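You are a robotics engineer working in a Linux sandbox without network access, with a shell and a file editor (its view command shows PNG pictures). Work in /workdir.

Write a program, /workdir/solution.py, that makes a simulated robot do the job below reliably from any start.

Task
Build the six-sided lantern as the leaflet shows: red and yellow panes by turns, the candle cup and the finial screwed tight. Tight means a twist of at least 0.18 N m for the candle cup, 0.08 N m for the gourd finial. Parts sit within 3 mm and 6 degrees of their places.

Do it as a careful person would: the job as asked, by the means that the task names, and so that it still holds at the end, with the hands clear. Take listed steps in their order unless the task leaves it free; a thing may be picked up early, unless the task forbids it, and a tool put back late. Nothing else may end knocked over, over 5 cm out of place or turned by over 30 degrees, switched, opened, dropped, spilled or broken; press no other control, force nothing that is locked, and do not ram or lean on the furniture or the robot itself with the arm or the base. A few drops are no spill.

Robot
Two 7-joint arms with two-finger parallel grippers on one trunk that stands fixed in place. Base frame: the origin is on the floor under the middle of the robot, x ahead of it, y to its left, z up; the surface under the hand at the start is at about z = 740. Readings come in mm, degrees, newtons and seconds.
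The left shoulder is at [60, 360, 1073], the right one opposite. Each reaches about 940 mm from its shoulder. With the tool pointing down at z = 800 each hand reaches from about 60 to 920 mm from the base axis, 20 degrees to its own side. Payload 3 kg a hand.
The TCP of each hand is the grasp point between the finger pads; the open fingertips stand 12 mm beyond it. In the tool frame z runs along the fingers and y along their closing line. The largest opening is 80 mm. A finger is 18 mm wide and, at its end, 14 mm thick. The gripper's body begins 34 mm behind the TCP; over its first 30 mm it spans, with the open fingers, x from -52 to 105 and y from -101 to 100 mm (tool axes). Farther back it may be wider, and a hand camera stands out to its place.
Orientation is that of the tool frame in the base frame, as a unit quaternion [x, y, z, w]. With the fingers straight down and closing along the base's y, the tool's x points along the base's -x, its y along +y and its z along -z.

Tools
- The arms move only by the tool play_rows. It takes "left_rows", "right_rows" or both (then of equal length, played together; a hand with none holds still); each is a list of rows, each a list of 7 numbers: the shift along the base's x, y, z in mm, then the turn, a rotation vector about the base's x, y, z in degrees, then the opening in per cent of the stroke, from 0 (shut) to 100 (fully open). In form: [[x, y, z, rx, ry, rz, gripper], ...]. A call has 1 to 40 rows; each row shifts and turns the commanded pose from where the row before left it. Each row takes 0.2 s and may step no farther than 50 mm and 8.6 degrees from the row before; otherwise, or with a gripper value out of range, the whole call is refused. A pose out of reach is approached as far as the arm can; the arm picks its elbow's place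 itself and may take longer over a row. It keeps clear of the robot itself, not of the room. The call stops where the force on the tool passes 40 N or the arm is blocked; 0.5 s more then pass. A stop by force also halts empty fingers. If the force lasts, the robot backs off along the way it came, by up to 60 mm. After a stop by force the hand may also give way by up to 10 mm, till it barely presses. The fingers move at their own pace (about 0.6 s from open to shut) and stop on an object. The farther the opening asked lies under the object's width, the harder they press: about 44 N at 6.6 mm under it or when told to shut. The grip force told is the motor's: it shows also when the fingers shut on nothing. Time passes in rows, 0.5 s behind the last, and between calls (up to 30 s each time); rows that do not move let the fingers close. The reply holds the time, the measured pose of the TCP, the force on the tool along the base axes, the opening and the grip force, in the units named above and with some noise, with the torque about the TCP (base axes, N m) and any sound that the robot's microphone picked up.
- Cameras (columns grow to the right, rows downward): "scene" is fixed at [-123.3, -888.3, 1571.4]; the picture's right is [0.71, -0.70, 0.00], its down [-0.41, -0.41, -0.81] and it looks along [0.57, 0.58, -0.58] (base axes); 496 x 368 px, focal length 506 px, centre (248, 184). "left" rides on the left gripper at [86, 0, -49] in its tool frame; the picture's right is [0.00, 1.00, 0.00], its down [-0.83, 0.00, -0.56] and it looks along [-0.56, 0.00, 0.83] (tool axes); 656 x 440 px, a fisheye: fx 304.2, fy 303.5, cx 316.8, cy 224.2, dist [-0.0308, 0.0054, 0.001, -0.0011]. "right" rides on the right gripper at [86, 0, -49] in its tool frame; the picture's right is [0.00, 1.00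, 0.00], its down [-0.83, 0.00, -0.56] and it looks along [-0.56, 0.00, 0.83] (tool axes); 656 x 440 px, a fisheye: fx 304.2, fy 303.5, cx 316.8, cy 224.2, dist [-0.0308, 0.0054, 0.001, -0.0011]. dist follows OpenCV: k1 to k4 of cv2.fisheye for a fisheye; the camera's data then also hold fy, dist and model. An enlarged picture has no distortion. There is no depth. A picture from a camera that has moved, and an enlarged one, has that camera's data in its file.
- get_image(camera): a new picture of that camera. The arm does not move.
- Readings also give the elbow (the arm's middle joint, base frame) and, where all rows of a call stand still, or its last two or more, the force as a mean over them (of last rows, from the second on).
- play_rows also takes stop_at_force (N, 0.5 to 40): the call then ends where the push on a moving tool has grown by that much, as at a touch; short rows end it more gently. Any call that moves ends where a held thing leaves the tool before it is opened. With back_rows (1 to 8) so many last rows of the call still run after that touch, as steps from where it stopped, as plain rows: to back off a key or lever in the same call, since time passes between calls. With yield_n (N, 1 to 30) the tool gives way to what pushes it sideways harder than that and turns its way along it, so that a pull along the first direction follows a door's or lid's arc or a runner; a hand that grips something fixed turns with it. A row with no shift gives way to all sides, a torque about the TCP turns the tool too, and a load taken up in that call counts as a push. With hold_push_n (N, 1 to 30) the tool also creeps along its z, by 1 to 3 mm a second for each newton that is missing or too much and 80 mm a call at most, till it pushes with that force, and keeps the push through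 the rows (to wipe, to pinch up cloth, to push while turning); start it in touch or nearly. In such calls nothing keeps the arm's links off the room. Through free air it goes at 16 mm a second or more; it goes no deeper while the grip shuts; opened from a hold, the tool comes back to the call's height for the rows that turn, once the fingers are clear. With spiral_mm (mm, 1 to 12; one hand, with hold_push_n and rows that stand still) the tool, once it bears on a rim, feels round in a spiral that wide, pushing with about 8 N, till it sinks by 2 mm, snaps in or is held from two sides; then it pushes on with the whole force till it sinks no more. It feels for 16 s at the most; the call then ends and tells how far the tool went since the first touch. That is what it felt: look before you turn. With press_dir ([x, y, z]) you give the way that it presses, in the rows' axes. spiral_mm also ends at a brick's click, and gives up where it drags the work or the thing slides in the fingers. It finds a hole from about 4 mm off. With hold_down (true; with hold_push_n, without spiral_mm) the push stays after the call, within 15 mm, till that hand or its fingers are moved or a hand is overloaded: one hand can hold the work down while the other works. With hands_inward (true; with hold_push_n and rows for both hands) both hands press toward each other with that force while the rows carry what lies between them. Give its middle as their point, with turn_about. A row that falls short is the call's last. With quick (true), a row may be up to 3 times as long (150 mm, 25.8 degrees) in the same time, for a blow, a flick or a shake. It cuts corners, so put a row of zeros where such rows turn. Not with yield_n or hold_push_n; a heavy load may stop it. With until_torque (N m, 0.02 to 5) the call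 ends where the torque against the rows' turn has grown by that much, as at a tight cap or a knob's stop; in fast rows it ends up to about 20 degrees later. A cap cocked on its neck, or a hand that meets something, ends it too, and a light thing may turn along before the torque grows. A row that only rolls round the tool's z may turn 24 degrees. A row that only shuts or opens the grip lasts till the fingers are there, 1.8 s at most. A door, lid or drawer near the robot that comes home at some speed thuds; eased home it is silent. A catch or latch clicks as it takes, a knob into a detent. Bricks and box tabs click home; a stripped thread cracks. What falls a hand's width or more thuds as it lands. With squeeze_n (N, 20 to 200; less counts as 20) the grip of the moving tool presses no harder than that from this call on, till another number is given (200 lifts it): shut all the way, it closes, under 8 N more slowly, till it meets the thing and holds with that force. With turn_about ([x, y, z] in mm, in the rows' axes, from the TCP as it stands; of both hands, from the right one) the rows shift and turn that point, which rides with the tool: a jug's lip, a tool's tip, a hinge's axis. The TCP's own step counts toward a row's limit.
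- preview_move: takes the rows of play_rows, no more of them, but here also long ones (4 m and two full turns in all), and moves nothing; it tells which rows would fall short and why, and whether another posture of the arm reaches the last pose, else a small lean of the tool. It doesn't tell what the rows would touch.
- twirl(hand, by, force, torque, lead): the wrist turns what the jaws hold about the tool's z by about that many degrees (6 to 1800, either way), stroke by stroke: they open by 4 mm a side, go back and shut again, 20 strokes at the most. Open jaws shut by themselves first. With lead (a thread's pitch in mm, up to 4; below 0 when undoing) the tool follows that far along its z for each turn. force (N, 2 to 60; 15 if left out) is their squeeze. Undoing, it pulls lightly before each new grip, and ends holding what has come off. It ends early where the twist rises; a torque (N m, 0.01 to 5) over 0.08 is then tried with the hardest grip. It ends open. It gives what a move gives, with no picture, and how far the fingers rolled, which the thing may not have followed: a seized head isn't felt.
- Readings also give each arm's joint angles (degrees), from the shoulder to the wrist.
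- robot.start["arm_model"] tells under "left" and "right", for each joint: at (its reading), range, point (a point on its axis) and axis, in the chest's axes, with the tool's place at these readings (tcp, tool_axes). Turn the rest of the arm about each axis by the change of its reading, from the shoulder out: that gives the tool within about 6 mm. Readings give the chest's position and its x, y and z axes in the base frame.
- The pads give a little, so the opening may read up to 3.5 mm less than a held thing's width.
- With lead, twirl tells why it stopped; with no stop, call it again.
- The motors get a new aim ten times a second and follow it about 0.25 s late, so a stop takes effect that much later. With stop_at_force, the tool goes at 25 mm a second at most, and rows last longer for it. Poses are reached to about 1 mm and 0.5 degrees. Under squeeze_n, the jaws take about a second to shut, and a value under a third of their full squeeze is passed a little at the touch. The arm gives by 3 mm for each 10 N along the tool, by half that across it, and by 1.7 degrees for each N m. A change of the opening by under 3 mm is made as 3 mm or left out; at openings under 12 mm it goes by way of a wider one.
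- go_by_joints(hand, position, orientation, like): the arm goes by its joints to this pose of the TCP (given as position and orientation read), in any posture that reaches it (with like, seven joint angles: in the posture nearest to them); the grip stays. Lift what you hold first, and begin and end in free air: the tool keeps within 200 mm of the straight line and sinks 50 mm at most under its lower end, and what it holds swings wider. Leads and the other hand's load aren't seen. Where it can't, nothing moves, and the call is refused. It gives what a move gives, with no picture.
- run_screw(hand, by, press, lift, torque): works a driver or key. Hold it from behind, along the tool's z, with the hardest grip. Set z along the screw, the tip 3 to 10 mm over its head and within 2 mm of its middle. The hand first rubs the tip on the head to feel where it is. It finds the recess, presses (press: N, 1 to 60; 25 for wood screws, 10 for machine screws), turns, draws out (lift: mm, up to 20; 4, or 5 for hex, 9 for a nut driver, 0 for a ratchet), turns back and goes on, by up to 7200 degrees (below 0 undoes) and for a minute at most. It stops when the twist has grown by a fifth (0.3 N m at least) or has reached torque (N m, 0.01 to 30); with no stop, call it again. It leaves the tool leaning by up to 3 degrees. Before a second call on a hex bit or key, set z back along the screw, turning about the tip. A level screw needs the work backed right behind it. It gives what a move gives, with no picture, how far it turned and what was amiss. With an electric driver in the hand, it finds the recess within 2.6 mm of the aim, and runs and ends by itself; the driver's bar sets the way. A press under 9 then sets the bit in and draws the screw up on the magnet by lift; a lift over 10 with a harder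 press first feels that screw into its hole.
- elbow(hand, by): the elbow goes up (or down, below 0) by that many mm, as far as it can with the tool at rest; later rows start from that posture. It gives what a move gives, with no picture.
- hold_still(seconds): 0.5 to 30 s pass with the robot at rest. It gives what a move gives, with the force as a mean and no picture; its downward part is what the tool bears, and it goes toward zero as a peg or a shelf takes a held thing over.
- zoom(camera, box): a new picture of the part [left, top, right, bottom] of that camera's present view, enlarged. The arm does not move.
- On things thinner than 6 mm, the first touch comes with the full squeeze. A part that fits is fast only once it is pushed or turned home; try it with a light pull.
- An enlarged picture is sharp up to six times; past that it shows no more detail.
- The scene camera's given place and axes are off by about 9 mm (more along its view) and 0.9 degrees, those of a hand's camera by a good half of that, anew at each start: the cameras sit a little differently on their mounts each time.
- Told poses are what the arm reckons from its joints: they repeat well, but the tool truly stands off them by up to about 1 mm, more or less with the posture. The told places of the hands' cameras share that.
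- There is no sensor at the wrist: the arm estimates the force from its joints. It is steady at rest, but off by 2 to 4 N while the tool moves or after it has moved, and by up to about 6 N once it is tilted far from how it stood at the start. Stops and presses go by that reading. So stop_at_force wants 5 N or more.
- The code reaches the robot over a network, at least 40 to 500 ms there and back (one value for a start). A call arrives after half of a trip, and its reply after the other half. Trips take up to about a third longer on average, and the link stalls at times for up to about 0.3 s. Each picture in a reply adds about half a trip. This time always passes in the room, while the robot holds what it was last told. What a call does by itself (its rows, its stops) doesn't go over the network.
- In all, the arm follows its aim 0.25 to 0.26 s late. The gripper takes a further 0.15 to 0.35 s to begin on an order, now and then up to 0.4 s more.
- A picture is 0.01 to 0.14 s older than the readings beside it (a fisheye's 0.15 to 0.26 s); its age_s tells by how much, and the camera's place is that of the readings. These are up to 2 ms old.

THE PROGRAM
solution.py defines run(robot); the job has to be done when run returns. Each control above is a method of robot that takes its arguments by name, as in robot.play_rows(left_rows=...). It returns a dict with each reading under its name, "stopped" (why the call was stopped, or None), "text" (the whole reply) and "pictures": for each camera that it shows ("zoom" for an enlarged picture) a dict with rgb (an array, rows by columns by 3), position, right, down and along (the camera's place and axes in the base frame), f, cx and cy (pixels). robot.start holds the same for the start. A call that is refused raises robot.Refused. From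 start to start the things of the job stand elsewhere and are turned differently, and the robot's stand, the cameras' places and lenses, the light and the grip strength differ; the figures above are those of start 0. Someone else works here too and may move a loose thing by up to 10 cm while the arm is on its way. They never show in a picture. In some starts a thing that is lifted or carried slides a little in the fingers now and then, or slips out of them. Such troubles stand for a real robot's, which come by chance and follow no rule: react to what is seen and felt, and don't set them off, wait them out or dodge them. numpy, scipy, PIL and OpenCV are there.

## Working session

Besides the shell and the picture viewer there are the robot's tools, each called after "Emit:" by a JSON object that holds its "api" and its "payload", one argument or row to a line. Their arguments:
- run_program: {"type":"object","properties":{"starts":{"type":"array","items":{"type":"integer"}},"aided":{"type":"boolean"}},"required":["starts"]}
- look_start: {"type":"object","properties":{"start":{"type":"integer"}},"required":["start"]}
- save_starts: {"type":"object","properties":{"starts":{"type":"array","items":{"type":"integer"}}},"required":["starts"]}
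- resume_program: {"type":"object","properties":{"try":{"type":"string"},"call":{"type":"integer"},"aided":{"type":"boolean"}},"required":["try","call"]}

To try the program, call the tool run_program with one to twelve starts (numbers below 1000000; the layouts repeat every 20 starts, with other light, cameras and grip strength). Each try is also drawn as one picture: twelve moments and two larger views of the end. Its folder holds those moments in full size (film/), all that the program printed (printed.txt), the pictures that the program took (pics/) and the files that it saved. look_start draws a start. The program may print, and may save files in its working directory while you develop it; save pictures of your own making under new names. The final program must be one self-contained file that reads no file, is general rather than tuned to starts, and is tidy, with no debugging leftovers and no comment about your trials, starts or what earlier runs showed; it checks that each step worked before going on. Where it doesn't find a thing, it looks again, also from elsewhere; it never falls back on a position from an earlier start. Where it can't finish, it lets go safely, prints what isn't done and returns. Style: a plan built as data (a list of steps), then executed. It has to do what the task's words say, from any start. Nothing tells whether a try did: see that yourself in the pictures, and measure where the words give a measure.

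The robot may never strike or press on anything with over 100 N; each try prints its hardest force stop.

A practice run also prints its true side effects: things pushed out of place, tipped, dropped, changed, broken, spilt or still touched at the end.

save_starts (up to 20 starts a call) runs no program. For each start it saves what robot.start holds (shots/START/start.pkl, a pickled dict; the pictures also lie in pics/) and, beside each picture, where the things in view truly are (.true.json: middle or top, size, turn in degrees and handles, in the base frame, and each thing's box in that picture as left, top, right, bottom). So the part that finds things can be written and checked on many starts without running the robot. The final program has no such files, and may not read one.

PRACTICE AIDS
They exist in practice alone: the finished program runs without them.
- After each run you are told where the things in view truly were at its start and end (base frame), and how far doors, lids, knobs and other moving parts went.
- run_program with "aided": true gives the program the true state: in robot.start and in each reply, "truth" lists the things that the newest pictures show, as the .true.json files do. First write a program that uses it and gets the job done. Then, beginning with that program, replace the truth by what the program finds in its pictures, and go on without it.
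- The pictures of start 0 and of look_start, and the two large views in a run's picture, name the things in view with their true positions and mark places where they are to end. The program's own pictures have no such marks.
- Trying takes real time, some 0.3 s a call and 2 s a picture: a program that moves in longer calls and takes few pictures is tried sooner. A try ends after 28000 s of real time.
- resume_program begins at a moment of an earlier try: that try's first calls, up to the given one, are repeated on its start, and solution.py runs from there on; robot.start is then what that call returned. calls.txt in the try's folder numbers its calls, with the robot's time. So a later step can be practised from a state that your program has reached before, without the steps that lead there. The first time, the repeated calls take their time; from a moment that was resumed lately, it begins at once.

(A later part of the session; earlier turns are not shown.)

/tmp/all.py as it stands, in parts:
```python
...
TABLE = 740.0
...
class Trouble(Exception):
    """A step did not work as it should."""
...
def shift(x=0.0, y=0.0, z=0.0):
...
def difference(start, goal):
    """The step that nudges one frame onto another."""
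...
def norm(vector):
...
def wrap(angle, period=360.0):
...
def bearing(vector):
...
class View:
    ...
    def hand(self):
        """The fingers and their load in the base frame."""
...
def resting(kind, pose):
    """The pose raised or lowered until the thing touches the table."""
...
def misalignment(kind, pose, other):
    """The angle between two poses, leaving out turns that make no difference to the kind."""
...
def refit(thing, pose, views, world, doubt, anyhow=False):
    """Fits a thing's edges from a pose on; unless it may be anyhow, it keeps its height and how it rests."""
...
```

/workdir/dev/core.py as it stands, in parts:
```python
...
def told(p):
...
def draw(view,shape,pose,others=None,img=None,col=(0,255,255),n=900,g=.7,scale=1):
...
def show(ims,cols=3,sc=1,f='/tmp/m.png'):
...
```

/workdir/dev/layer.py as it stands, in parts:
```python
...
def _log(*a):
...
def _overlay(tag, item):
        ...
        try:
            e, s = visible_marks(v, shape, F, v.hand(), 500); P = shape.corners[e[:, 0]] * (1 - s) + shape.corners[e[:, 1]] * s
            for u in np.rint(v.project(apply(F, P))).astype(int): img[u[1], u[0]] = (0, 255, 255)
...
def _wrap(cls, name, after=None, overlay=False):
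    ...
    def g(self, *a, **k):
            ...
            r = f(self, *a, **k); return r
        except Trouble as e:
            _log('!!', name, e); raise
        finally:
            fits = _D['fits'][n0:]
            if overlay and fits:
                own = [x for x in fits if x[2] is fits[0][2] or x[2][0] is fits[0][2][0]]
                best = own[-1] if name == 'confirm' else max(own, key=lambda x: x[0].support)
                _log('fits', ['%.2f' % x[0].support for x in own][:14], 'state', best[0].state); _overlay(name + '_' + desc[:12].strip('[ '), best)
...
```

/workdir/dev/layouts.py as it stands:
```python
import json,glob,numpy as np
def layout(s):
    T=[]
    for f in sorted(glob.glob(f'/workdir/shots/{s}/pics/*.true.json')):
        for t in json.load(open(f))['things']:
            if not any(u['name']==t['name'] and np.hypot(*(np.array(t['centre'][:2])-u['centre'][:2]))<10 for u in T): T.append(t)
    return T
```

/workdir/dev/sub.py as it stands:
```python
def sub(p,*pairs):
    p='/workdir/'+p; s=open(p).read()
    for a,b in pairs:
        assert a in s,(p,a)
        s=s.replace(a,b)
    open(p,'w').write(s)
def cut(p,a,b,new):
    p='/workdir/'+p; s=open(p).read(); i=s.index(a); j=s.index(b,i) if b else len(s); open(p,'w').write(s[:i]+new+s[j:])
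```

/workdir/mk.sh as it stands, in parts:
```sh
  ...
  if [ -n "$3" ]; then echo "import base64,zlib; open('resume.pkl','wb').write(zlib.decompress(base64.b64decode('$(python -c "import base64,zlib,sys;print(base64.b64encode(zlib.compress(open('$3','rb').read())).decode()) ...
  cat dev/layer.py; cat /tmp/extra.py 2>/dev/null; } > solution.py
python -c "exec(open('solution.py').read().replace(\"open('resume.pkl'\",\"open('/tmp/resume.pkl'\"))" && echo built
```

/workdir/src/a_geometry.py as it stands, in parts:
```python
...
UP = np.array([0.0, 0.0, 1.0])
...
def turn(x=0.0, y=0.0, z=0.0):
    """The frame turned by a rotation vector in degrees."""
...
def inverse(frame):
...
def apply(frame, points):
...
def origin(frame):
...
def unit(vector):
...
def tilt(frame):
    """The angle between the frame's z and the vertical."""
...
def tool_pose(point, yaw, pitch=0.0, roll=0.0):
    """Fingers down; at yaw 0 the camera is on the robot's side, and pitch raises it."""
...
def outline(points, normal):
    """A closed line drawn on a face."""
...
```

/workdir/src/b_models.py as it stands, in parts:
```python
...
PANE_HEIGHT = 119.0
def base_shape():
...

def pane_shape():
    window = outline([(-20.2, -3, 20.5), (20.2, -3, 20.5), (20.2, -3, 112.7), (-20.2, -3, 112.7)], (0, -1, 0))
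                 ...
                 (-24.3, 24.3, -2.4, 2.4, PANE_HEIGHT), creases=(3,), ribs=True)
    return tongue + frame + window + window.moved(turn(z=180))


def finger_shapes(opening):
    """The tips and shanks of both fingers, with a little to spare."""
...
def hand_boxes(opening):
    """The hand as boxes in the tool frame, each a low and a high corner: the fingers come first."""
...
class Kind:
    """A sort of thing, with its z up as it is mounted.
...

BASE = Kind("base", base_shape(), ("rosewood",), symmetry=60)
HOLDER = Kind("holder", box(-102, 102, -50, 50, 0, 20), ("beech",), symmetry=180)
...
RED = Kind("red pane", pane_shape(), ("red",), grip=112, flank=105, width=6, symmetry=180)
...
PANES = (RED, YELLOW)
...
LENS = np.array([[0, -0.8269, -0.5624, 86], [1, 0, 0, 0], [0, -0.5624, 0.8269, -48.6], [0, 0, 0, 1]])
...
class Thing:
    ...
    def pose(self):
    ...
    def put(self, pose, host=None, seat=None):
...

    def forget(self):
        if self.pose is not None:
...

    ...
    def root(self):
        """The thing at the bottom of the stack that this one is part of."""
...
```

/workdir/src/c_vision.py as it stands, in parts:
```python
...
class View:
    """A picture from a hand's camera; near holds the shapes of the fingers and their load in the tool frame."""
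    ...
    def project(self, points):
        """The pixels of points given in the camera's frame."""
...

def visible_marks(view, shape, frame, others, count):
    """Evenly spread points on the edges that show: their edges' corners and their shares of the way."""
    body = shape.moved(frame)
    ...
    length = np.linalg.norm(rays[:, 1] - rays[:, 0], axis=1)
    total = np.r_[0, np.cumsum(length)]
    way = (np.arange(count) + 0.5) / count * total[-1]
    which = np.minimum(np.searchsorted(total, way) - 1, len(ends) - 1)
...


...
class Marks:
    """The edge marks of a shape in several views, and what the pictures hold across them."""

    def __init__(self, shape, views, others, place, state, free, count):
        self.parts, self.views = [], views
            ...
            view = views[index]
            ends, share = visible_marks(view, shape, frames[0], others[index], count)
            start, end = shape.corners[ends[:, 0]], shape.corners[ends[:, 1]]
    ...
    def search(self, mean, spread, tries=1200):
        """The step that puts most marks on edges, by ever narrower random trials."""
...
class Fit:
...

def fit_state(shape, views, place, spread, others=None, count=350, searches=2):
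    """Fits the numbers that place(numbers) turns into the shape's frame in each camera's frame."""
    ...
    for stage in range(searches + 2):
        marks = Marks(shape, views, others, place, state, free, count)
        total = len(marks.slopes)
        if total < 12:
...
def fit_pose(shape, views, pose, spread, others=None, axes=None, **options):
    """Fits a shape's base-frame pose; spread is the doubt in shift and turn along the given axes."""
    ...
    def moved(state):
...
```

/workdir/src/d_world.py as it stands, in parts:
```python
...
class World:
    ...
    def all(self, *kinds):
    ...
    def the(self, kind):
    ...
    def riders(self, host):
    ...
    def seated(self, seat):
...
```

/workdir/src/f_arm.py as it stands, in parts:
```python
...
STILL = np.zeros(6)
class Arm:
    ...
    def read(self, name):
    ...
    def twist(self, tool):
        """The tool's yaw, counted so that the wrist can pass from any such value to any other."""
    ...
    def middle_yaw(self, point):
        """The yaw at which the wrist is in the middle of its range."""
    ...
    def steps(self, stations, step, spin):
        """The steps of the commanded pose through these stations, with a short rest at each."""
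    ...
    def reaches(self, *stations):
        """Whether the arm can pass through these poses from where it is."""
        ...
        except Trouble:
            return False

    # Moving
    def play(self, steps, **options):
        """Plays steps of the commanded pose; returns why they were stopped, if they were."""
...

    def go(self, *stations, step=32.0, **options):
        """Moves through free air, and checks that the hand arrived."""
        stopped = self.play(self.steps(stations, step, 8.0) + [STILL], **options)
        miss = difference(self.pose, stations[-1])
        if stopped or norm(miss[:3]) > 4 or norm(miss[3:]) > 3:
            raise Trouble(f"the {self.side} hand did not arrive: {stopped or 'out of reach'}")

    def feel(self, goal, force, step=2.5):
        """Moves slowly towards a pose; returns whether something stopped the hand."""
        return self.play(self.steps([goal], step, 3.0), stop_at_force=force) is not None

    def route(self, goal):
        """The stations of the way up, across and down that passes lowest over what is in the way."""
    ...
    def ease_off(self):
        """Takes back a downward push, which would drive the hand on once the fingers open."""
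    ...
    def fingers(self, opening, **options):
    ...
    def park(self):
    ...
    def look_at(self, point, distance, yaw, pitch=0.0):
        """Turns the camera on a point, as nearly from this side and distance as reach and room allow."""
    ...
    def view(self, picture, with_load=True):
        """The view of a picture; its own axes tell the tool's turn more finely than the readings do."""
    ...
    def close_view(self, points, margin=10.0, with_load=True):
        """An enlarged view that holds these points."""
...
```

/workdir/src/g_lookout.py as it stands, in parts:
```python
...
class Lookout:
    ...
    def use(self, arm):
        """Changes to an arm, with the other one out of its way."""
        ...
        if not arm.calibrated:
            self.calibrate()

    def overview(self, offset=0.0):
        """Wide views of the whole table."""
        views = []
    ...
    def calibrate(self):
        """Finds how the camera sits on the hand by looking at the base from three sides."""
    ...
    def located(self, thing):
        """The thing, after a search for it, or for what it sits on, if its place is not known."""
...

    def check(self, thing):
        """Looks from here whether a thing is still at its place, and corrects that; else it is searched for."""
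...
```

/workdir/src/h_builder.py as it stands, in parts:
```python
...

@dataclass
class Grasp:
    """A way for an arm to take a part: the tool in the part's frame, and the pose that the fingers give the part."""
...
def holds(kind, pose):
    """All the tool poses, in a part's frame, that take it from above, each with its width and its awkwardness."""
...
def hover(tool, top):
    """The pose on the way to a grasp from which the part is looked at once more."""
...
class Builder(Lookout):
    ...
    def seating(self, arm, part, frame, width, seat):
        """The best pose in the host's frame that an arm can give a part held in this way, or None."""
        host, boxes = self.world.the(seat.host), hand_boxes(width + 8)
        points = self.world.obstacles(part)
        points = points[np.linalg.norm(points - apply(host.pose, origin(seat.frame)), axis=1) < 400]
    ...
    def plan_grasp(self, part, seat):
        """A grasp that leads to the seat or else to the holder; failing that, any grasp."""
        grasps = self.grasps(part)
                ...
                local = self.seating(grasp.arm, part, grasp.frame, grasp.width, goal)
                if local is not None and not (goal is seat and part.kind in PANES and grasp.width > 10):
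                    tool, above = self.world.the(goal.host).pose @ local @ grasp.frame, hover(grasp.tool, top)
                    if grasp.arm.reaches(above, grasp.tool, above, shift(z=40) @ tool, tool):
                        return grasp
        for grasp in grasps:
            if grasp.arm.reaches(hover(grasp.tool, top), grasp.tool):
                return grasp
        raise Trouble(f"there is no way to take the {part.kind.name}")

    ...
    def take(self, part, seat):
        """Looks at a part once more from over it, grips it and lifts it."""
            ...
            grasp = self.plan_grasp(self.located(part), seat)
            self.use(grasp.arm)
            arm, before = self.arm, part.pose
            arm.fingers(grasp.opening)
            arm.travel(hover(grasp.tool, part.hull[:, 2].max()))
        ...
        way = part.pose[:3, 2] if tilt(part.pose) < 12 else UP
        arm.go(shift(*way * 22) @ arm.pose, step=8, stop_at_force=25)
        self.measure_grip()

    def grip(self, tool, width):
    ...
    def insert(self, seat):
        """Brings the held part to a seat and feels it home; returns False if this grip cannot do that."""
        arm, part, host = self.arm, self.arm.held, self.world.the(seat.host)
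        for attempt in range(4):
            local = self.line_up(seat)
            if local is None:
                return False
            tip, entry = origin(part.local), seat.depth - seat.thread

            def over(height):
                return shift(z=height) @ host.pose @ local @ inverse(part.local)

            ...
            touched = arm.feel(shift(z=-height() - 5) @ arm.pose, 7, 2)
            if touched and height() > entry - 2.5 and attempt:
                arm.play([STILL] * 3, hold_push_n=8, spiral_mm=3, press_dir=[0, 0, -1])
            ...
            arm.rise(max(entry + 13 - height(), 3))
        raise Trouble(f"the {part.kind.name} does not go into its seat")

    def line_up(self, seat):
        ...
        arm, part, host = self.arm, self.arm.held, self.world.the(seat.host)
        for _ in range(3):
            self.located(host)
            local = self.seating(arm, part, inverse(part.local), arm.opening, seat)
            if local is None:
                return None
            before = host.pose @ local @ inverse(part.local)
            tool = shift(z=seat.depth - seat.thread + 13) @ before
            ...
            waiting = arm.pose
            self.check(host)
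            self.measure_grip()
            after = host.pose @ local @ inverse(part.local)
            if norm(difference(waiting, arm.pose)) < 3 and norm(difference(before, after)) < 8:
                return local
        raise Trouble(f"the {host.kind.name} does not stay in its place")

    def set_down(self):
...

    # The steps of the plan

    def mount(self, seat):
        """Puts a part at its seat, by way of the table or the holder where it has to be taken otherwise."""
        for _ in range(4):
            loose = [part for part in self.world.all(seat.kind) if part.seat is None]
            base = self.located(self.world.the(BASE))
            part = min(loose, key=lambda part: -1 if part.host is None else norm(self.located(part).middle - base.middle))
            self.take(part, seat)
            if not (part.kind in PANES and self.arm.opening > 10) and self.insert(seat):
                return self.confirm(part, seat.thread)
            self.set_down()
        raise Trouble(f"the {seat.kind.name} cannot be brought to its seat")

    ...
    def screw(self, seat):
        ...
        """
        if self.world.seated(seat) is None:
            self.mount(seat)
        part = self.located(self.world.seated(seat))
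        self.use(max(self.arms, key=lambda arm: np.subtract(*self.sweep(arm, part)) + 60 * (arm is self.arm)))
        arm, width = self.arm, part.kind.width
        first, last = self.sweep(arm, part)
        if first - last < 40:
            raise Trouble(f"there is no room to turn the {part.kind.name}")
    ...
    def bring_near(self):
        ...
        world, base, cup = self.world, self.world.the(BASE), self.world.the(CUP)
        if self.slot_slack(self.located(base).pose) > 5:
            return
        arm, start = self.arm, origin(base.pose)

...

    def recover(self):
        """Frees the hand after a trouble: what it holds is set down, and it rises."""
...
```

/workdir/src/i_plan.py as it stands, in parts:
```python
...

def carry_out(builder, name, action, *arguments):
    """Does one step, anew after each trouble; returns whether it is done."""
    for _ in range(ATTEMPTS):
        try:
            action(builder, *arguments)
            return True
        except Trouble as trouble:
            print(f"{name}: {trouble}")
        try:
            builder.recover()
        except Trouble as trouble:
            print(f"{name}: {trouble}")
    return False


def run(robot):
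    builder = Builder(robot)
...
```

View /tmp/m.png

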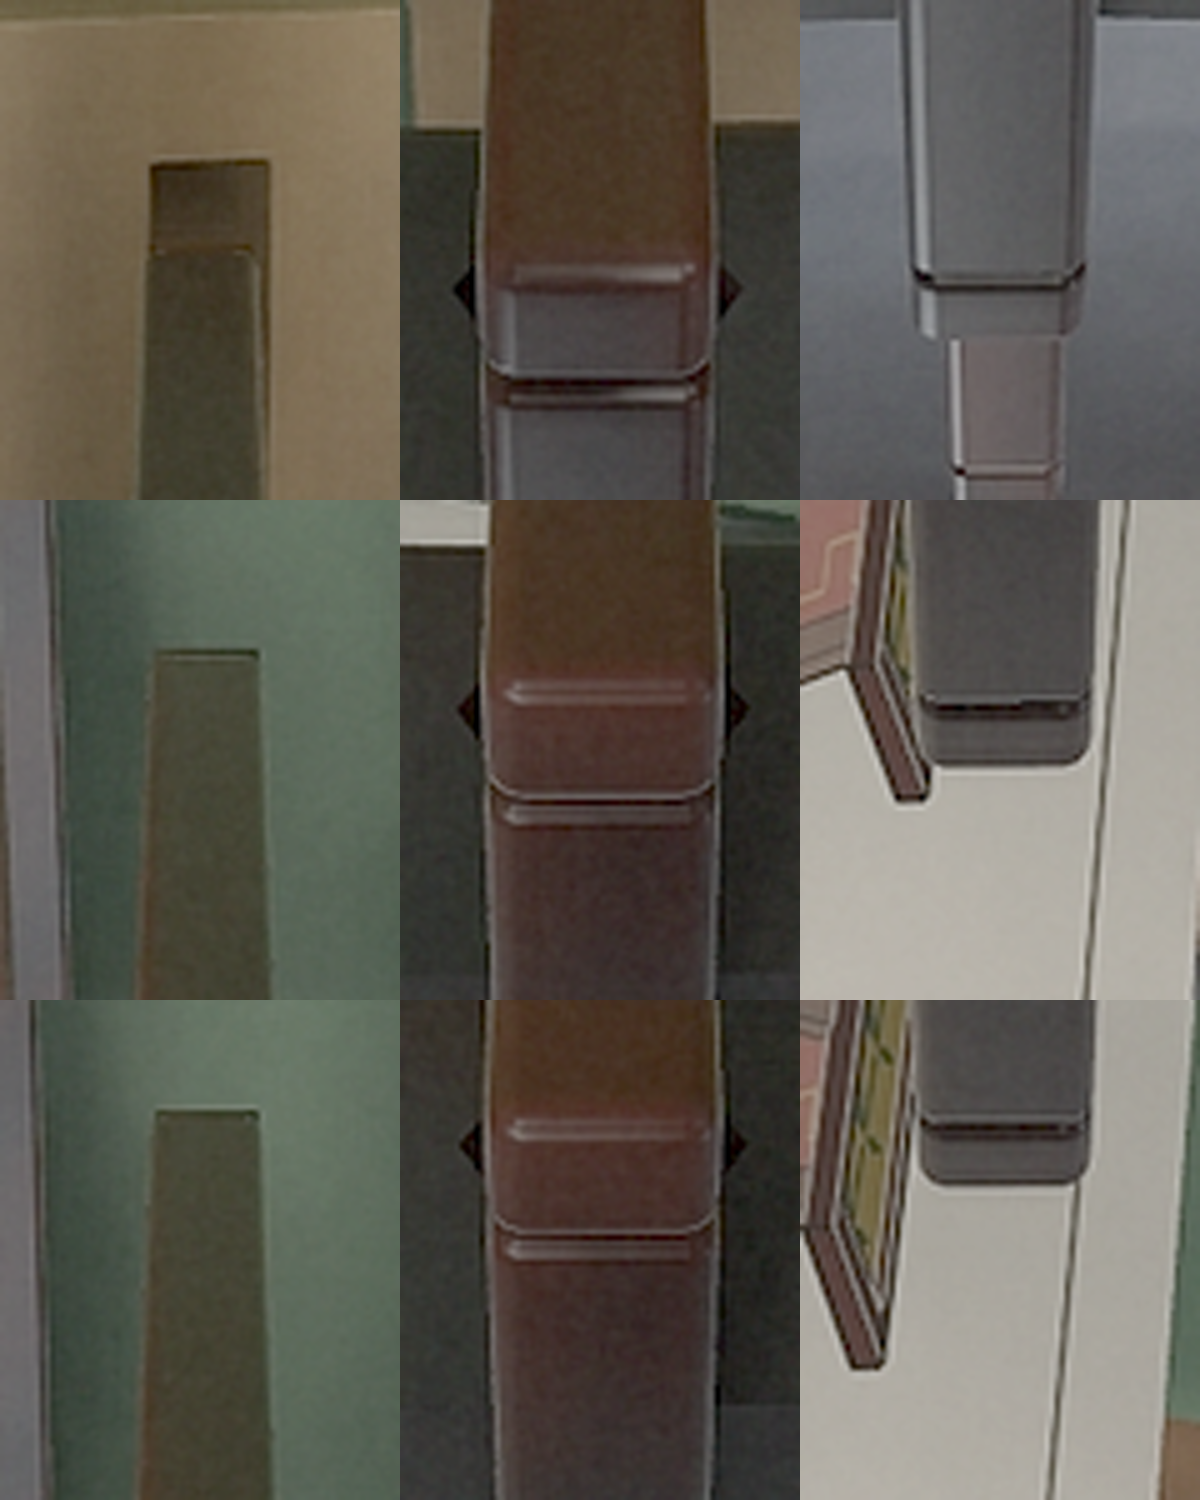

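```bash
cd /workdir && python - <<'E'
import sys; sys.path.insert(0,'dev')
from sub import *
sub('src/b_models.py' if 'def pane_shape' in open('src/b_models.py').read() else 'src/a_geometry.py',
('''    return tongue + frame + window + window.moved(turn(z=180))''',
'''    joints = outline([(x, y, PANE_HEIGHT) for x, y in ((-20, -2.4), (20, -2.4), (20, 2.4), (-20, 2.4))], UP)
    return tongue + frame + joints + window + window.moved(turn(z=180))'''))
sub('src/c_vision.py',
('''def visible_marks(view, shape, frame, others, count):
    """Evenly spread points on the edges that show: their edges' corners and their shares of the way."""''',
'''def visible_marks(view, shape, frame, others, count, balanced=False):
    """Points spread over the edges that show: their edges' corners and their shares of the way.

    If balanced, each direction in the picture gets as many, so that the ends of a thin thing count.
    """'''),
('''    total = np.r_[0, np.cumsum(length)]
''','''    if balanced:
        ways = unit(np.diff(view.project(body.corners[ends]), axis=1)[:, 0])
        length = length / ((ways @ ways.T) ** 8 @ length + 1e-6)
    total = np.r_[0, np.cumsum(length)]
'''),
('def __init__(self, shape, views, others, place, state, free, count):','def __init__(self, shape, views, others, place, state, free, count, balanced):'),
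('visible_marks(view, shape, frames[0], others[index], count)','visible_marks(view, shape, frames[0], others[index], count, balanced)'),
('others=None, count=350, searches=2):','others=None, count=350, searches=2, balanced=False):'),
('Marks(shape, views, others, place, state, free, count)\n','Marks(shape, views, others, place, state, free, count, balanced)\n'))
E
cat > dev/held.py <<'E'
exec(open('/workdir/dev/core.py').read())
import re,os
def pictures(run):
    calls=[l.split() for l in open(run+'/calls.txt') if l.strip() and l.split()[0].isdigit()]
    zc=[int(c[0]) for c in calls if c[-1]=='zoom']; zf=sorted(glob.glob(run+'/pics/*_zoom.json'),key=lambda f:int(os.path.basename(f).split('_')[0]))
    return dict(zip(zc,zf))
def load(f):
    p=json.load(open(f)); p['rgb']=cv2.imread(f[:-5]+'.png')[:,:,::-1]; return p
def held(run,name='pane'):
    z=pictures(run); st=pickle.load(open(sorted(glob.glob(run+'/state_*.pkl'))[-1],'rb')); cur=None; side=0
    for l in open(run+'/log.txt'):
        if '>take' in l: cur=l
        if '= grasp' in l: side=int('left' in l)
        if '= in hand' in l and cur and name in cur:
            n=int(l.split()[0]); p=load(z[n]); tool=told(p)@inverse(LENS)
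            m=re.search(r'true (\[[^]]*\]) tilt (\S+)',l)
            yield n,p,tool,st['arms'][side][0],(eval(m[1]),m[2]) if m else None
if __name__=='__main__':
    ims=[]
    for run in sys.argv[1:]:
        for n,p,tool,mount,tr in held('/workdir/runs/'+run):
            v=View(p,tool,mount,finger_shapes(6)); local=inverse(tool_pose((0,0,112),90+90)); 
            shape=RED.shape.moved(local)
            fs=[fit_pose(shape,[v],tool,(1.2,.4,1.2,.7,1.5,.7),axes=tool,balanced=True)]+[fit_pose(shape,[v],tool,(4,.5,4,1,6,1),axes=tool,searches=3,balanced=True) for _ in range(3)]
            f=max(fs,key=lambda f:f.support); P=f.pose@local
            tip=origin(inverse(tool)@P)
            print(run[-2:],n,' '.join('%.2f'%g.support for g in fs),f.state.round(1),'tip',tip.round(1),'err',(apply(P,RED.middle)-tr[0]).round(1),'tilt %.1f'%tilt(P),tr[1])
            ims.append(draw(v,shape,f.pose,n=500)[:,270:400])
    show(ims[:20],cols=20)
E
python dev/held.py 019_start46 019_start47 019_start42
```

```text
46 270 0.74 0.76 0.75 0.76 [ 3.6  0.1 -1.9 -0.3  0.8  0.1] tip [  5.2   0.7 110. ] err [ 0.5 -5.6  1.2] tilt 6.4 6
46 273 0.79 0.79 0.78 0.79 [ 0.4 -0.1 -0.1  0.2 -0.6  0.5] tip [ -0.7  -0.5 111.9] err [ 0.8 -1.2 -1.1] tilt 1.5 2
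46 286 0.77 0.76 0.78 0.77 [-0.5 -0.3  0.1 -0.2  0.1  0.4] tip [ -0.3   0.1 112.1] err [ 1.  -0.6 -0.7] tilt 4.4 4
46 290 0.78 0.79 0.78 0.78 [ 0.3 -0.1 -0.  -0.1 -0.5  0.2] tip [ -0.7  -0.  112. ] err [ 1.2 -1.4 -0.9] tilt 3.8 4
46 302 0.77 0.79 0.77 0.79 [-0.6 -0.2 -0.3 -0.3  2.2  0.3] tip [  3.8   0.3 111.6] err [ 1.5 -0.8 -1.2] tilt 6.4 6
46 306 0.82 0.81 0.82 0.82 [-0.2  0.  -0.6 -0.1  2.2 -0.3] tip [  4.1   0.1 111.4] err [ 0.8 -0.1 -1.6] tilt 7.5 8
46 317 0.81 0.81 0.80 0.80 [-0.6  0.  -0.4 -0.2  2.2  0. ] tip [  3.7   0.4 111.5] err [ 0.7 -0.1 -1.2] tilt 1.3 1
46 321 0.81 0.81 0.81 0.81 [-0.2  0.  -0.6  0.   2.3  0. ] tip [  4.2  -0.  111.4] err [ 1.  -0.6 -1.7] tilt 2.1 2
46 330 0.56 0.80 0.80 0.79 [-0.   0.  -1.4 -0.   6.  -0. ] tip [ 11.7   0.1 110. ] err [ 0.3 -1.  -1.5] tilt 4.4 4
47 311 0.35 0.44 0.44 0.75 [ -0.2  -0.1 -11.1  -0.1  20.4  -0.1] tip [38.9 -0.  93.9] err [1.1 4.  2.4] tilt 10.0 3
47 314 0.29 0.75 0.75 0.75 [ -0.8  -0.1 -10.8   0.   20.5  -0. ] tip [38.4 -0.1 94.1] err [2.  5.1 2.6] tilt 7.6 2
47 325 0.34 0.69 0.75 0.74 [ -0.8  -0.1 -10.9   0.   20.4   0. ] tip [38.3 -0.1 94.1] err [2.  4.9 2. ] tilt 7.3 2
47 329 0.26 0.40 0.36 0.64 [  0.4  -0.1 -11.1   0.   19.8  -0. ] tip [38.4 -0.1 94.3] err [1.3 4.1 1.5] tilt 9.3 1
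47 341 0.21 0.39 0.71 0.71 [  1.   -0.1 -13.4   0.1  19.4  -0. ] tip [38.2 -0.2 92.3] err [2.2 5.2 3.4] tilt 8.4 5
47 345 0.35 0.42 0.43 0.42 [  6.6  -0.1 -11.3  -0.5  10.2  -0.6] tip [26.5  0.8 98.9] err [ 0.4 10.   0.9] tilt 20.2 2
47 356 0.26 0.44 0.41 0.70 [  2.2  -0.2 -13.8  -0.2  19.3  -0.1] tip [39.2  0.1 91.9] err [1.4 4.3 2.9] tilt 11.4 2
47 360 0.35 0.43 0.42 0.41 [  6.4  -0.1 -11.2  -0.5  10.1  -0.6] tip [26.1  0.8 99. ] err [ 0.1 10.6  1.3] tilt 20.7 2
47 366 0.26 0.42 0.71 0.41 [-3.  -0.  -8.3  0.  30.2 -0.3] tip [53.3 -0.3 88.5] err [0.7 4.  0.1] tilt 1.0 4
42 181 0.83 0.80 0.84 0.84 [ 3.9 -0.4 -0.2 -0.2  0.9  0.3] tip [  5.7  -0.  111.8] err [-0.5 -3.5 -0.8] tilt 0.9 0
42 184 0.78 0.78 0.76 0.78 [ 1.  -0.4  1.4  0.  -0.3 -0.6] tip [  0.4  -0.4 113.4] err [ 0.3 -0.8 -2.5] tilt 1.0 0
42 198 0.76 0.78 0.78 0.78 [ 0.3 -0.3  1.6  0.2  0.1 -0.8] tip [  0.4  -0.7 113.6] err [ 1.  -1.  -2.7] tilt 0.8 0
42 212 0.84 0.81 0.85 0.83 [ 3.9 -0.3 -0.6 -0.2  0.7  0.3] tip [  5.2   0.1 111.4] err [-0.  -4.1 -0.8] tilt 0.8 0
42 215 0.78 0.82 0.82 0.82 [ 0.3 -0.6  1.1 -0.1 -0.  -0.3] tip [  0.3  -0.3 113.1] err [-0.4  0.5 -2.7] tilt 2.1 2
42 222 0.87 0.87 0.87 0.87 [ 0.6 -0.6  0.8 -0.1 -0.  -0.3] tip [  0.6  -0.3 112.8] err [-0.2 -0.2 -2.2] tilt 2.5 3
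42 226 0.87 0.86 0.86 0.86 [ 0.3 -0.5  1.1 -0.1  0.  -0.4] tip [  0.3  -0.3 113.1] err [ 0.3  0.5 -2.7] tilt 3.8 4
42 235 0.86 0.85 0.85 0.85 [ 0.7 -0.3 -0.4  0.9  0.  -0.3] tip [  0.7  -2.1 111.6] err [-0.4 -0.6 -1.8] tilt 3.8 4
42 239 0.84 0.87 0.87 0.87 [ 0.3 -0.5 -0.1 -0.1  0.1 -0.4] tip [  0.5  -0.4 111.9] err [-0.1  0.5 -2.8] tilt 1.8 2
42 250 0.88 0.82 0.81 0.81 [ 0.1 -0.6 -0.1 -0.2 -0.1 -0.4] tip [ -0.   -0.1 111.9] err [-0.6  0.5 -2.6] tilt 0.6 1
42 269 0.53 0.82 0.84 0.61 [-1.1 -0.5 -6.3 -0.  14.7 -0.5] tip [ 27.3  -0.6 102. ] err [ 0.2  0.4 -1.9] tilt 0.6 0
42 272 0.48 0.79 0.88 0.88 [-2.1 -0.5 -5.6 -0.  15.3 -0.5] tip [ 27.4  -0.6 102.4] err [ 0.7  0.8 -2.2] tilt 0.9 1
42 278 0.46 0.60 0.70 0.75 [-1.7 -0.8 -6.   0.3 14.9  0.5] tip [ 27.2  -1.2 102.2] err [ 1.4  0.2 -2. ] tilt 0.7 0
42 292 0.81 0.81 0.80 0.81 [ 3.6 -0.2 -1.  -0.1  0.7  0.1] tip [  4.9  -0.1 111. ] err [-0.5 -4.6 -0.9] tilt 6.0 6
42 295 0.84 0.85 0.85 0.82 [ 0.3 -0.5  0.7 -0.1 -0.4 -0.5] tip [ -0.5  -0.4 112.7] err [ 0.5 -0.2 -1.8] tilt 0.8 0
42 307 0.79 0.72 0.72 0.76 [-0.1 -0.6  0.9 -0.2 -0.6 -0.8] tip [ -1.2  -0.1 112.9] err [ 1.2  0.  -2.9] tilt 0.6 0
42 322 0.52 0.81 0.81 0.82 [-2.5 -0.8 -5.2  0.4 15.2  0.4] tip [ 26.9  -1.5 102.8] err [ 1.7  0.5 -2.4] tilt 3.2 3
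42 325 0.44 0.85 0.85 0.85 [-2.8 -0.5 -5.1 -0.  15.4 -0.5] tip [ 27.   -0.6 102.9] err [ 2.2 -0.1 -1.7] tilt 0.5 0
42 330 0.26 0.49 0.46 0.48 [ 0.4  0.3 -6.5  0.2 15.6  0.9] tip [ 30.6   0.2 101.4] err [-2.4 -1.1 -1.9] tilt 0.5 0
42 334 0.53 0.62 0.64 0.88 [ 0.2 -0.4 -7.2  0.  13.8 -0.4] tip [ 27.   -0.6 101.5] err [-0.2 -1.  -1.3] tilt 1.3 0
42 346 0.40 0.59 0.59 0.58 [ 5.  -0.5 -8.3  0.5  7.   0.2] tip [ 18.7  -1.5 102.8] err [-0.4 -0.6 -8.4] tilt 4.6 1
42 350 0.51 0.60 0.60 0.61 [ 1.  -0.7 -7.9  0.2 10.4  0.2] tip [ 21.2  -1.1 102.2] err [ 0.8  1.3 -8. ] tilt 2.8 0
42 358 0.46 0.55 0.61 0.65 [-1.7 -0.9 -7.1  0.3 10.7  0.5] tip [ 19.   -1.3 102.9] err [ 1.1  3.3 -8.1] tilt 2.5 0
42 362 0.45 0.60 0.63 0.58 [-0.4 -0.8 -7.4  0.4 10.1  0.5] tip [ 19.2  -1.6 102.9] err [ 1.8  2.3 -8.8] tilt 3.1 0
42 368 0.55 0.59 0.56 0.57 [ 4.8 -0.8 -6.4  0.4  3.2  0.9] tip [ 11.1  -1.5 105.4] err [  1.9   1.8 -10.5] tilt 11.0 4
```

```bash
cd /workdir && grep -h "preview" runs/019_start4*/log.txt | cut -c1-260 | sort | uniq -c | sort -rn | head -5; grep -n "^def \|^class \|^[A-Z_]* = " src/b_models.py | head -5; cat dev/fake.py | head -60
```

```text
      1  370  623.9       preview left hand would fall short: row 2, 3, 4, 5, 6 (row 2: the arm would meet the other arm; short by 34.0 mm and 6.0 degrees; no clear posture reaches the last pose from here)
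      1  370  609.4       preview left hand would fall short: row 2, 3, 4, 5, 6, 7 (row 2: the arm would meet the other arm; short by 85.0 mm and 16.0 degrees; no clear posture reaches the last pose from here)
      1  369  623.9       preview left hand would fall short: row 5, 6 (row 5: the arm would meet the other arm; short by 117.0 mm and 5.0 degrees; no clear posture reaches the last pose from here)
      1  368  623.9       preview left hand would fall short: row 5, 6 (row 5: the arm would meet the other arm; short by 145.0 mm and 6.0 degrees; no clear posture reaches the last pose from here)
      1  312  504.0       preview left hand would fall short: row 7, 8 (row 7: the arm would meet the other arm; short by 102.0 mm and 21.0 degrees; no clear posture reaches the last pose from here)
4:DECK = 32.0
5:SLOT_RADIUS = 47.6
6:TONGUE = 14.0
7:PANE_HEIGHT = 119.0
10:def base_shape():
exec(open('/workdir/dev/core.py').read()); exec(open('/workdir/dev/layouts.py').read())
class Fake:
    class Refused(Exception): pass
    def __init__(s,n):
        s.start=pickle.load(open(f'/workdir/shots/{n}/start.pkl','rb')); s.P={}; s.w={}; s.t=0; s.calls=0
        for h in HANDS:
            F=shift(*s.start[h+'_position']); F[:3,:3]=Rotation.from_quat(s.start[h+'_orientation']).as_matrix(); s.P[h]=F; s.w[h]=80
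    def reply(s,stopped=None):
        r=dict(stopped=stopped,text='every row is in reach')
        for h in HANDS: r[h+'_position']=origin(s.P[h]); r[h+'_orientation']=Rotation.from_matrix(s.P[h][:3,:3]).as_quat(); r[h+'_grip_width']=s.w[h]
        return r
    def preview_move(s,**k): return s.reply()
    def play_rows(s,**k):
        s.calls+=1
        for h in HANDS:
            for r in k.get(h+'_rows',[]):
                r=np.array(r); assert norm(r[:3])<=50 and (norm(r[3:6])<=8.6 or (norm(r[:5])==0 and abs(r[5])<=24)),r
                s.P[h]=nudged(s.P[h],r[:6]); s.w[h]=max(r[6]*.8,s.width); s.t+=.2
                if k.get('until_torque') and s.turned>1400: return s.reply('torque')
                if k.get('until_torque'): s.turned-=r[5]
        s.t+=.7
        return s.reply()
def simulate(n,verbose=False,tweak=None):
    R=Fake(n); R.width=0; b=Builder(R); w=b.world; T=layout(n); out=[]
    def survey(self):
        K={'lantern base':BASE,'drip pan':PAN,'battery candle':CANDLE,'lantern roof':ROOF,'candle cup':CUP,'gourd finial':FINIAL,'panel holder':HOLDER}
        w.table=covered(np.array([[310,-800,0],[310,420,0],[1100,-800,0],[1100,420,0]],float)); w.seen=w.table; w.clutter=w.table&False
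        for t in T:
            P=shift(*t['centre'][:2],740)@turn(z=t['yaw'])
            if t['name'] in K:
                k=K[t['name']]
                if t['tilt']>45: P=resting(k,P@turn(x=90)@shift(*-k.middle))
                w.the(k).put(P)
            elif t['name']=='leaflet': w.things.append(Thing(LEAFLET,P))
            elif 'pane' not in t['name']: w.clutter|=covered(apply(P,np.array([[-1,-1,0],[1,-1,0],[1,1,0],[-1,1,0]])*t['size']/2))
        w.things+=[Thing(RED if i in(0,1,5) else YELLOW,s@HOLDER_LEAN,w.the(HOLDER)) for i,s in enumerate(HOLDER_SLOTS)]
        for a in b.arms: a.calibrated=True
        if tweak: tweak(w)
        b.arms[1].park()
    def grip(tool,width): R.width=width; b.arm.go(tool); b.arm.fingers(0); R.turned=0
    b.check=lambda t:None; b.measure_grip=lambda:None; b.grip=grip
    def confirm(part,raised=0): R.width=0; b.arm.look_at(part.middle,150+part.kind.radius/2,b.arm.twist(b.arm.pose))
    b.confirm=confirm
    def search(t): t.put(resting(t.kind,aligning(t.last_pose[:3,2],UP)@t.last_pose if tilt(t.last_pose)<=t.kind.lean else t.last_pose)); R.width=0; out.append('search')
    b.search=search
    for a in b.arms:
        def feel(goal,force,step=2.5,a=a):
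            a.go(shift(z=5)@goal); return True
        a.feel=feel
    pg=b.plan_grasp
    def plan(p,s):
        R.width=0; c=time.time(); g=pg(p,s); out.append('%s%s(%d,%.0f%s)'%(g.arm.side[0].upper(),p.kind.name[:3] if p.kind is not CUP else 'cup',180-tilt(g.tool),g.merit,',%.0fs'%(time.time()-c) if time.time()-c>2 else '')); return g
    b.plan_grasp=plan
    sw=b.sweep
    for name,action,*a in PLAN:
        try:
            B=w.the(BASE).pose
            (survey if action is Builder.survey else action)(b,*a)
            if action is Builder.screw: f,l=sw(b.arm,w.seated(a[0])); out.append('sweep%d'%(f-l))
            if action is Builder.bring_near and norm(B-w.the(BASE).pose)>1: out.append('base->%s'%origin(w.the(BASE).pose)[:2].round())
```

```bash
cd /workdir && python - <<'E'
import sys; sys.path.insert(0,'dev')
from sub import *
cut('src/f_arm.py','    def go(self','    def feel(','''    def go(self, *stations, step=32.0, **options):
        """Moves through free air, makes up for what a push has left in the commanded pose, and checks the arrival."""
        for way in (stations, stations[-1:]):
            stopped = self.play(self.steps(way, step, 8.0) + [STILL], **options)
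            miss = difference(self.pose, stations[-1])
            if stopped:
                break
            if norm(miss[:3]) < 3 and norm(miss[3:]) < 2.5:
                return
        raise Trouble(f"the {self.side} hand did not arrive: {stopped or 'out of reach'}")

''')
sub('src/b_models.py',('BASE = Kind("base", base_shape(), ("rosewood",), symmetry=60)','BASE = Kind("base", base_shape(), ("rosewood",), symmetry=60, lean=10)'),
('''    def forget(self):''','''    def correct(self, pose):
        """Gives the thing this pose by moving the whole stack that it is part of."""
        self.root.put(pose @ inverse(self.pose) @ self.root.pose)

    def forget(self):'''))
cut('src/g_lookout.py','    def check(self',None,'''    def track(self, thing, views):
        """Corrects a thing's place if the views show it near there; returns whether they do."""
        level = resting(thing.kind, thing.pose)
        pose = level if norm(level - thing.pose) < 2 else thing.pose
        for doubt in (2.0, 7.0, 12.0):
            fit = refit(thing, pose, views, self.world, doubt)
            if fit.support > 0.45:
                thing.correct(fit.pose)
                return True
        return False

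    def check(self, thing):
        """Looks from here whether a thing is still at its place; if not, it is searched for."""
        panes = [pane.hull for pane in self.world.riders(thing) if thing.kind is HOLDER]
        if not self.track(thing, [self.arm.close_view(np.vstack([thing.hull, *panes]), 22)]):
            self.search(thing.root)

    def measure_grip(self):
        """Finds how the held part sits in the fingers, where it may have slid or swung; returns whether it could."""
        arm, part = self.arm, self.arm.held
        view, shape = arm.close_view(part.hull, 30, with_load=False), part.kind.shape.moved(part.local)
        options = dict(axes=view.tool, balanced=part.kind in PANES)
        near = fit_pose(shape, [view], view.tool, (1.2, 0.4, 1.2, 0.7, 1.5, 0.7), **options)
        far = [fit_pose(shape, [view], view.tool, (4, 0.5, 5, 1, spin, 1), searches=3, **options) for spin in (4, 8, 14)]
        fit = max([near] + far, key=lambda other: other.support + 0.05 * (other is near))
        if fit.support > 0.35:
            part.local = inverse(view.tool) @ fit.pose @ part.local
        return fit.support > 0.35

    def confirm(self, part, raised=0.0):
        """Checks that a part stands at its seat, or as far over it as a loose thread leaves it.

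        If the first view leaves a doubt, a second one from another side is added.
        """
        arm, host, seat, views = self.arm, part.host, part.seat, []
        yaw = arm.twist(arm.pose)
        if part.kind in PANES:
            yaw += np.sign(wrap(bearing(host.middle - part.middle) - yaw)) * 50
        for side in (0, 90 if yaw < arm.middle_yaw(part.middle) else -90):
            arm.look_at(part.middle, 150 + part.kind.radius / 2 + abs(side) / 2, yaw + side)
            views.append(arm.close_view(np.vstack([part.hull, host.hull]), 15))
            self.track(host, views)
            goal = shift(z=raised) @ host.pose @ seat.frame
            fit = refit(part, goal, views, self.world, 1.0, anyhow=True)
            if side and fit.support < 0.6:
                fit = max(fit, refit(part, goal, views, self.world, 6.0, anyhow=True), key=lambda other: other.support)
            if (fit.support > 0.35 and norm(origin(fit.pose) - origin(goal)) < 2.5
                    and misalignment(part.kind, fit.pose, goal) < 5):
                return
        part.put(fit.pose)
        if fit.support < 0.55:
            part.forget()
        raise Trouble(f"the {part.kind.name} is not at its seat")
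''')
sub('src/h_builder.py',
('''                    if grasp.arm.reaches(above, grasp.tool, above, shift(z=40) @ tool, tool):
                        return grasp
        for grasp in grasps:
            if grasp.arm.reaches(hover(grasp.tool, top), grasp.tool):
                return grasp
''','''                    if self.use(grasp.arm).reaches(above, grasp.tool, above, shift(z=40) @ tool, tool):
                        return grasp
        for grasp in grasps:
            if self.use(grasp.arm).reaches(hover(grasp.tool, top), grasp.tool):
                return grasp
'''),
('''        """A grasp that leads to the seat or else to the holder; failing that, any grasp."""''','''        """A grasp that leads to the seat or else to the holder, failing that any grasp; its arm is put to use."""'''),
('''            self.use(grasp.arm)
            arm, before = self.arm, part.pose
''','''            arm, before = self.arm, part.pose
'''),
('''        arm.go(shift(*way * 22) @ arm.pose, step=8, stop_at_force=25)
        self.measure_grip()
''','''        arm.go(shift(*way * 22) @ arm.pose, step=8, stop_at_force=25)
        return part
'''),
('''        for attempt in range(4):
            local = self.line_up(seat)
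            if local is None:
                return False
''','''        for attempt, probe in enumerate(PROBES if part.kind in PANES else PROBES[:1] * 4):
            local = self.line_up(seat)
            if local is None:
                break
'''),
('return shift(z=height) @ host.pose @ local @ inverse(part.local)','return host.pose @ local @ shift(*probe, height) @ inverse(part.local)'),
('if touched and height() > entry - 2.5 and attempt:','if touched and height() > entry - 2.5 and attempt and part.kind not in PANES:'),
('''            self.measure_grip()
            if touched and abs(height()) < 2.2:''','''            if touched and height() < 2.2:'''),
('''        raise Trouble(f"the {part.kind.name} does not go into its seat")
''','''        return False
'''),
('''            local = self.seating(arm, part, inverse(part.local), arm.opening, seat)
            if local is None:
                return None
''','''            local = self.seating(arm, part, inverse(part.local), arm.opening, seat)
            if local is None:
                break
'''),
('''            self.check(host)
            self.measure_grip()
            after = host.pose @ local @ inverse(part.local)
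            if norm(difference(waiting, arm.pose)) < 3 and norm(difference(before, after)) < 8:
                return local
        raise Trouble(f"the {host.kind.name} does not stay in its place")
''','''            measured = self.measure_grip()
            self.check(host)
            after = host.pose @ local @ inverse(part.local)
            if measured and norm(difference(waiting, arm.pose)) < 3 and norm(difference(before, after)) < 8:
                return local
        return None
'''),
('''        for _ in range(3):
            self.located(host)''','''        for _ in range(4):
            self.located(host)'''),
('''        host, boxes = self.world.the(seat.host), hand_boxes(width + 8)
''','''        if seat.host is BASE and part.kind in PANES and width > 10:
            return None
        host, boxes = self.world.the(seat.host), hand_boxes(width + 8)
'''),
('if local is not None and not (goal is seat and part.kind in PANES and grasp.width > 10):','if local is not None:'),
('''            loose = [part for part in self.world.all(seat.kind) if part.seat is None]
            base = self.located(self.world.the(BASE))
            part = min(loose, key=lambda part: -1 if part.host is None else norm(self.located(part).middle - base.middle))
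            self.take(part, seat)
            if not (part.kind in PANES and self.arm.opening > 10) and self.insert(seat):
                return self.confirm(part, seat.thread)
            self.set_down()
''','''            if self.world.seated(seat) is None:
                part = self.arm.held or self.take(self.next_part(seat.kind), seat)
                if not self.insert(seat):
                    self.set_down()
                    continue
            return self.confirm(self.located(self.world.seated(seat)), seat.thread)
'''),
('''    # The steps of the plan
''','''    def next_part(self, kind):
        """The loose part of a kind to take next: one that has strayed from the holder, else the nearest to the base."""
        base = self.located(self.world.the(BASE))
        return min((part for part in self.world.all(kind) if part.seat is None),
                   key=lambda part: -1 if part.host is None else norm(self.located(part).middle - base.middle))

    # The steps of the plan
'''),
('part = self.arm.held or self.take(self.next_part(seat.kind), seat)\n                if not self.insert(seat):','if not self.arm.held:\n                    self.take(self.next_part(seat.kind), seat)\n                if not self.insert(seat):'),
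('''stop_at_force=25)
        return part
''','''stop_at_force=25)
'''),
('''@dataclass
class Grasp:''','''PROBES = [(0, 0), (0, 0), (1.8, 0), (-1.8, 0), (0, 1.4), (0, -1.4)]


@dataclass
class Grasp:'''),
('''        if self.slot_slack(self.located(base).pose) > 5:
            return
''','''        if self.arm.held:
            self.set_down()
        if self.slot_slack(self.located(base).pose) > 5:
            return
'''))
cut('src/h_builder.py','    def recover(',None,'''    def recover(self, anew):
        """Gets the hand clear after a trouble; to begin anew, it sets down what it holds."""
        arm = self.arm
        if not arm.held:
            arm.ease_off()
            arm.fingers(min(arm.opening + 10, 79.5))
        arm.feel(shift(z=max(TABLE + 110 - arm.pose[2, 3], 25)) @ arm.pose, 20, 5)
        if arm.held and anew:
            self.set_down()

    def withdraw(self):
        """Leaves the hands empty and away from the work."""
        if self.arm.held:
            self.set_down()
        self.arm.park()
''')
sub('src/g_lookout.py',('''            self.calibrate()

    def overview''','''            self.calibrate()
        return arm

    def overview'''))
cut('src/i_plan.py','def carry_out','def run(','''def carry_out(builder, name, action, *arguments):
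    """Does one step, again after each trouble of whatever sort; returns whether it is done."""
    for attempt in range(ATTEMPTS):
        try:
            if attempt:
                builder.recover(anew=attempt % 2 == 0)
            action(builder, *arguments)
            return True
        except Exception as trouble:
            print(f"{name}: {trouble}")
    return False


''')
sub('dev/layer.py',('''        except Trouble as e:
            _log('!!', name, e); raise
''','''        except Trouble as e:
            if not hasattr(e, 'told'): _log('!!', name, e); e.told = 1
            raise
        except Exception as e:
            if not hasattr(e, 'told'): _log('!! CRASH', _tb.format_exc()); e.told = 1
            raise
'''),('v.hand(), 500)','v.hand(), 500, "grip" in tag)'))
E
rm -f /tmp/extra.py; ./mk.sh; sed -n '/def mount/,/cannot be brought/p' src/h_builder.py
```

```text
built
    def mount(self, seat):
        """Puts a part at its seat, by way of the table or the holder where it has to be taken otherwise."""
        for _ in range(4):
            if self.world.seated(seat) is None:
                if not self.arm.held:
                    self.take(self.next_part(seat.kind), seat)
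                if not self.insert(seat):
                    self.set_down()
                    continue
            return self.confirm(self.located(self.world.seated(seat)), seat.thread)
        raise Trouble(f"the {seat.kind.name} cannot be brought to its seat")
```

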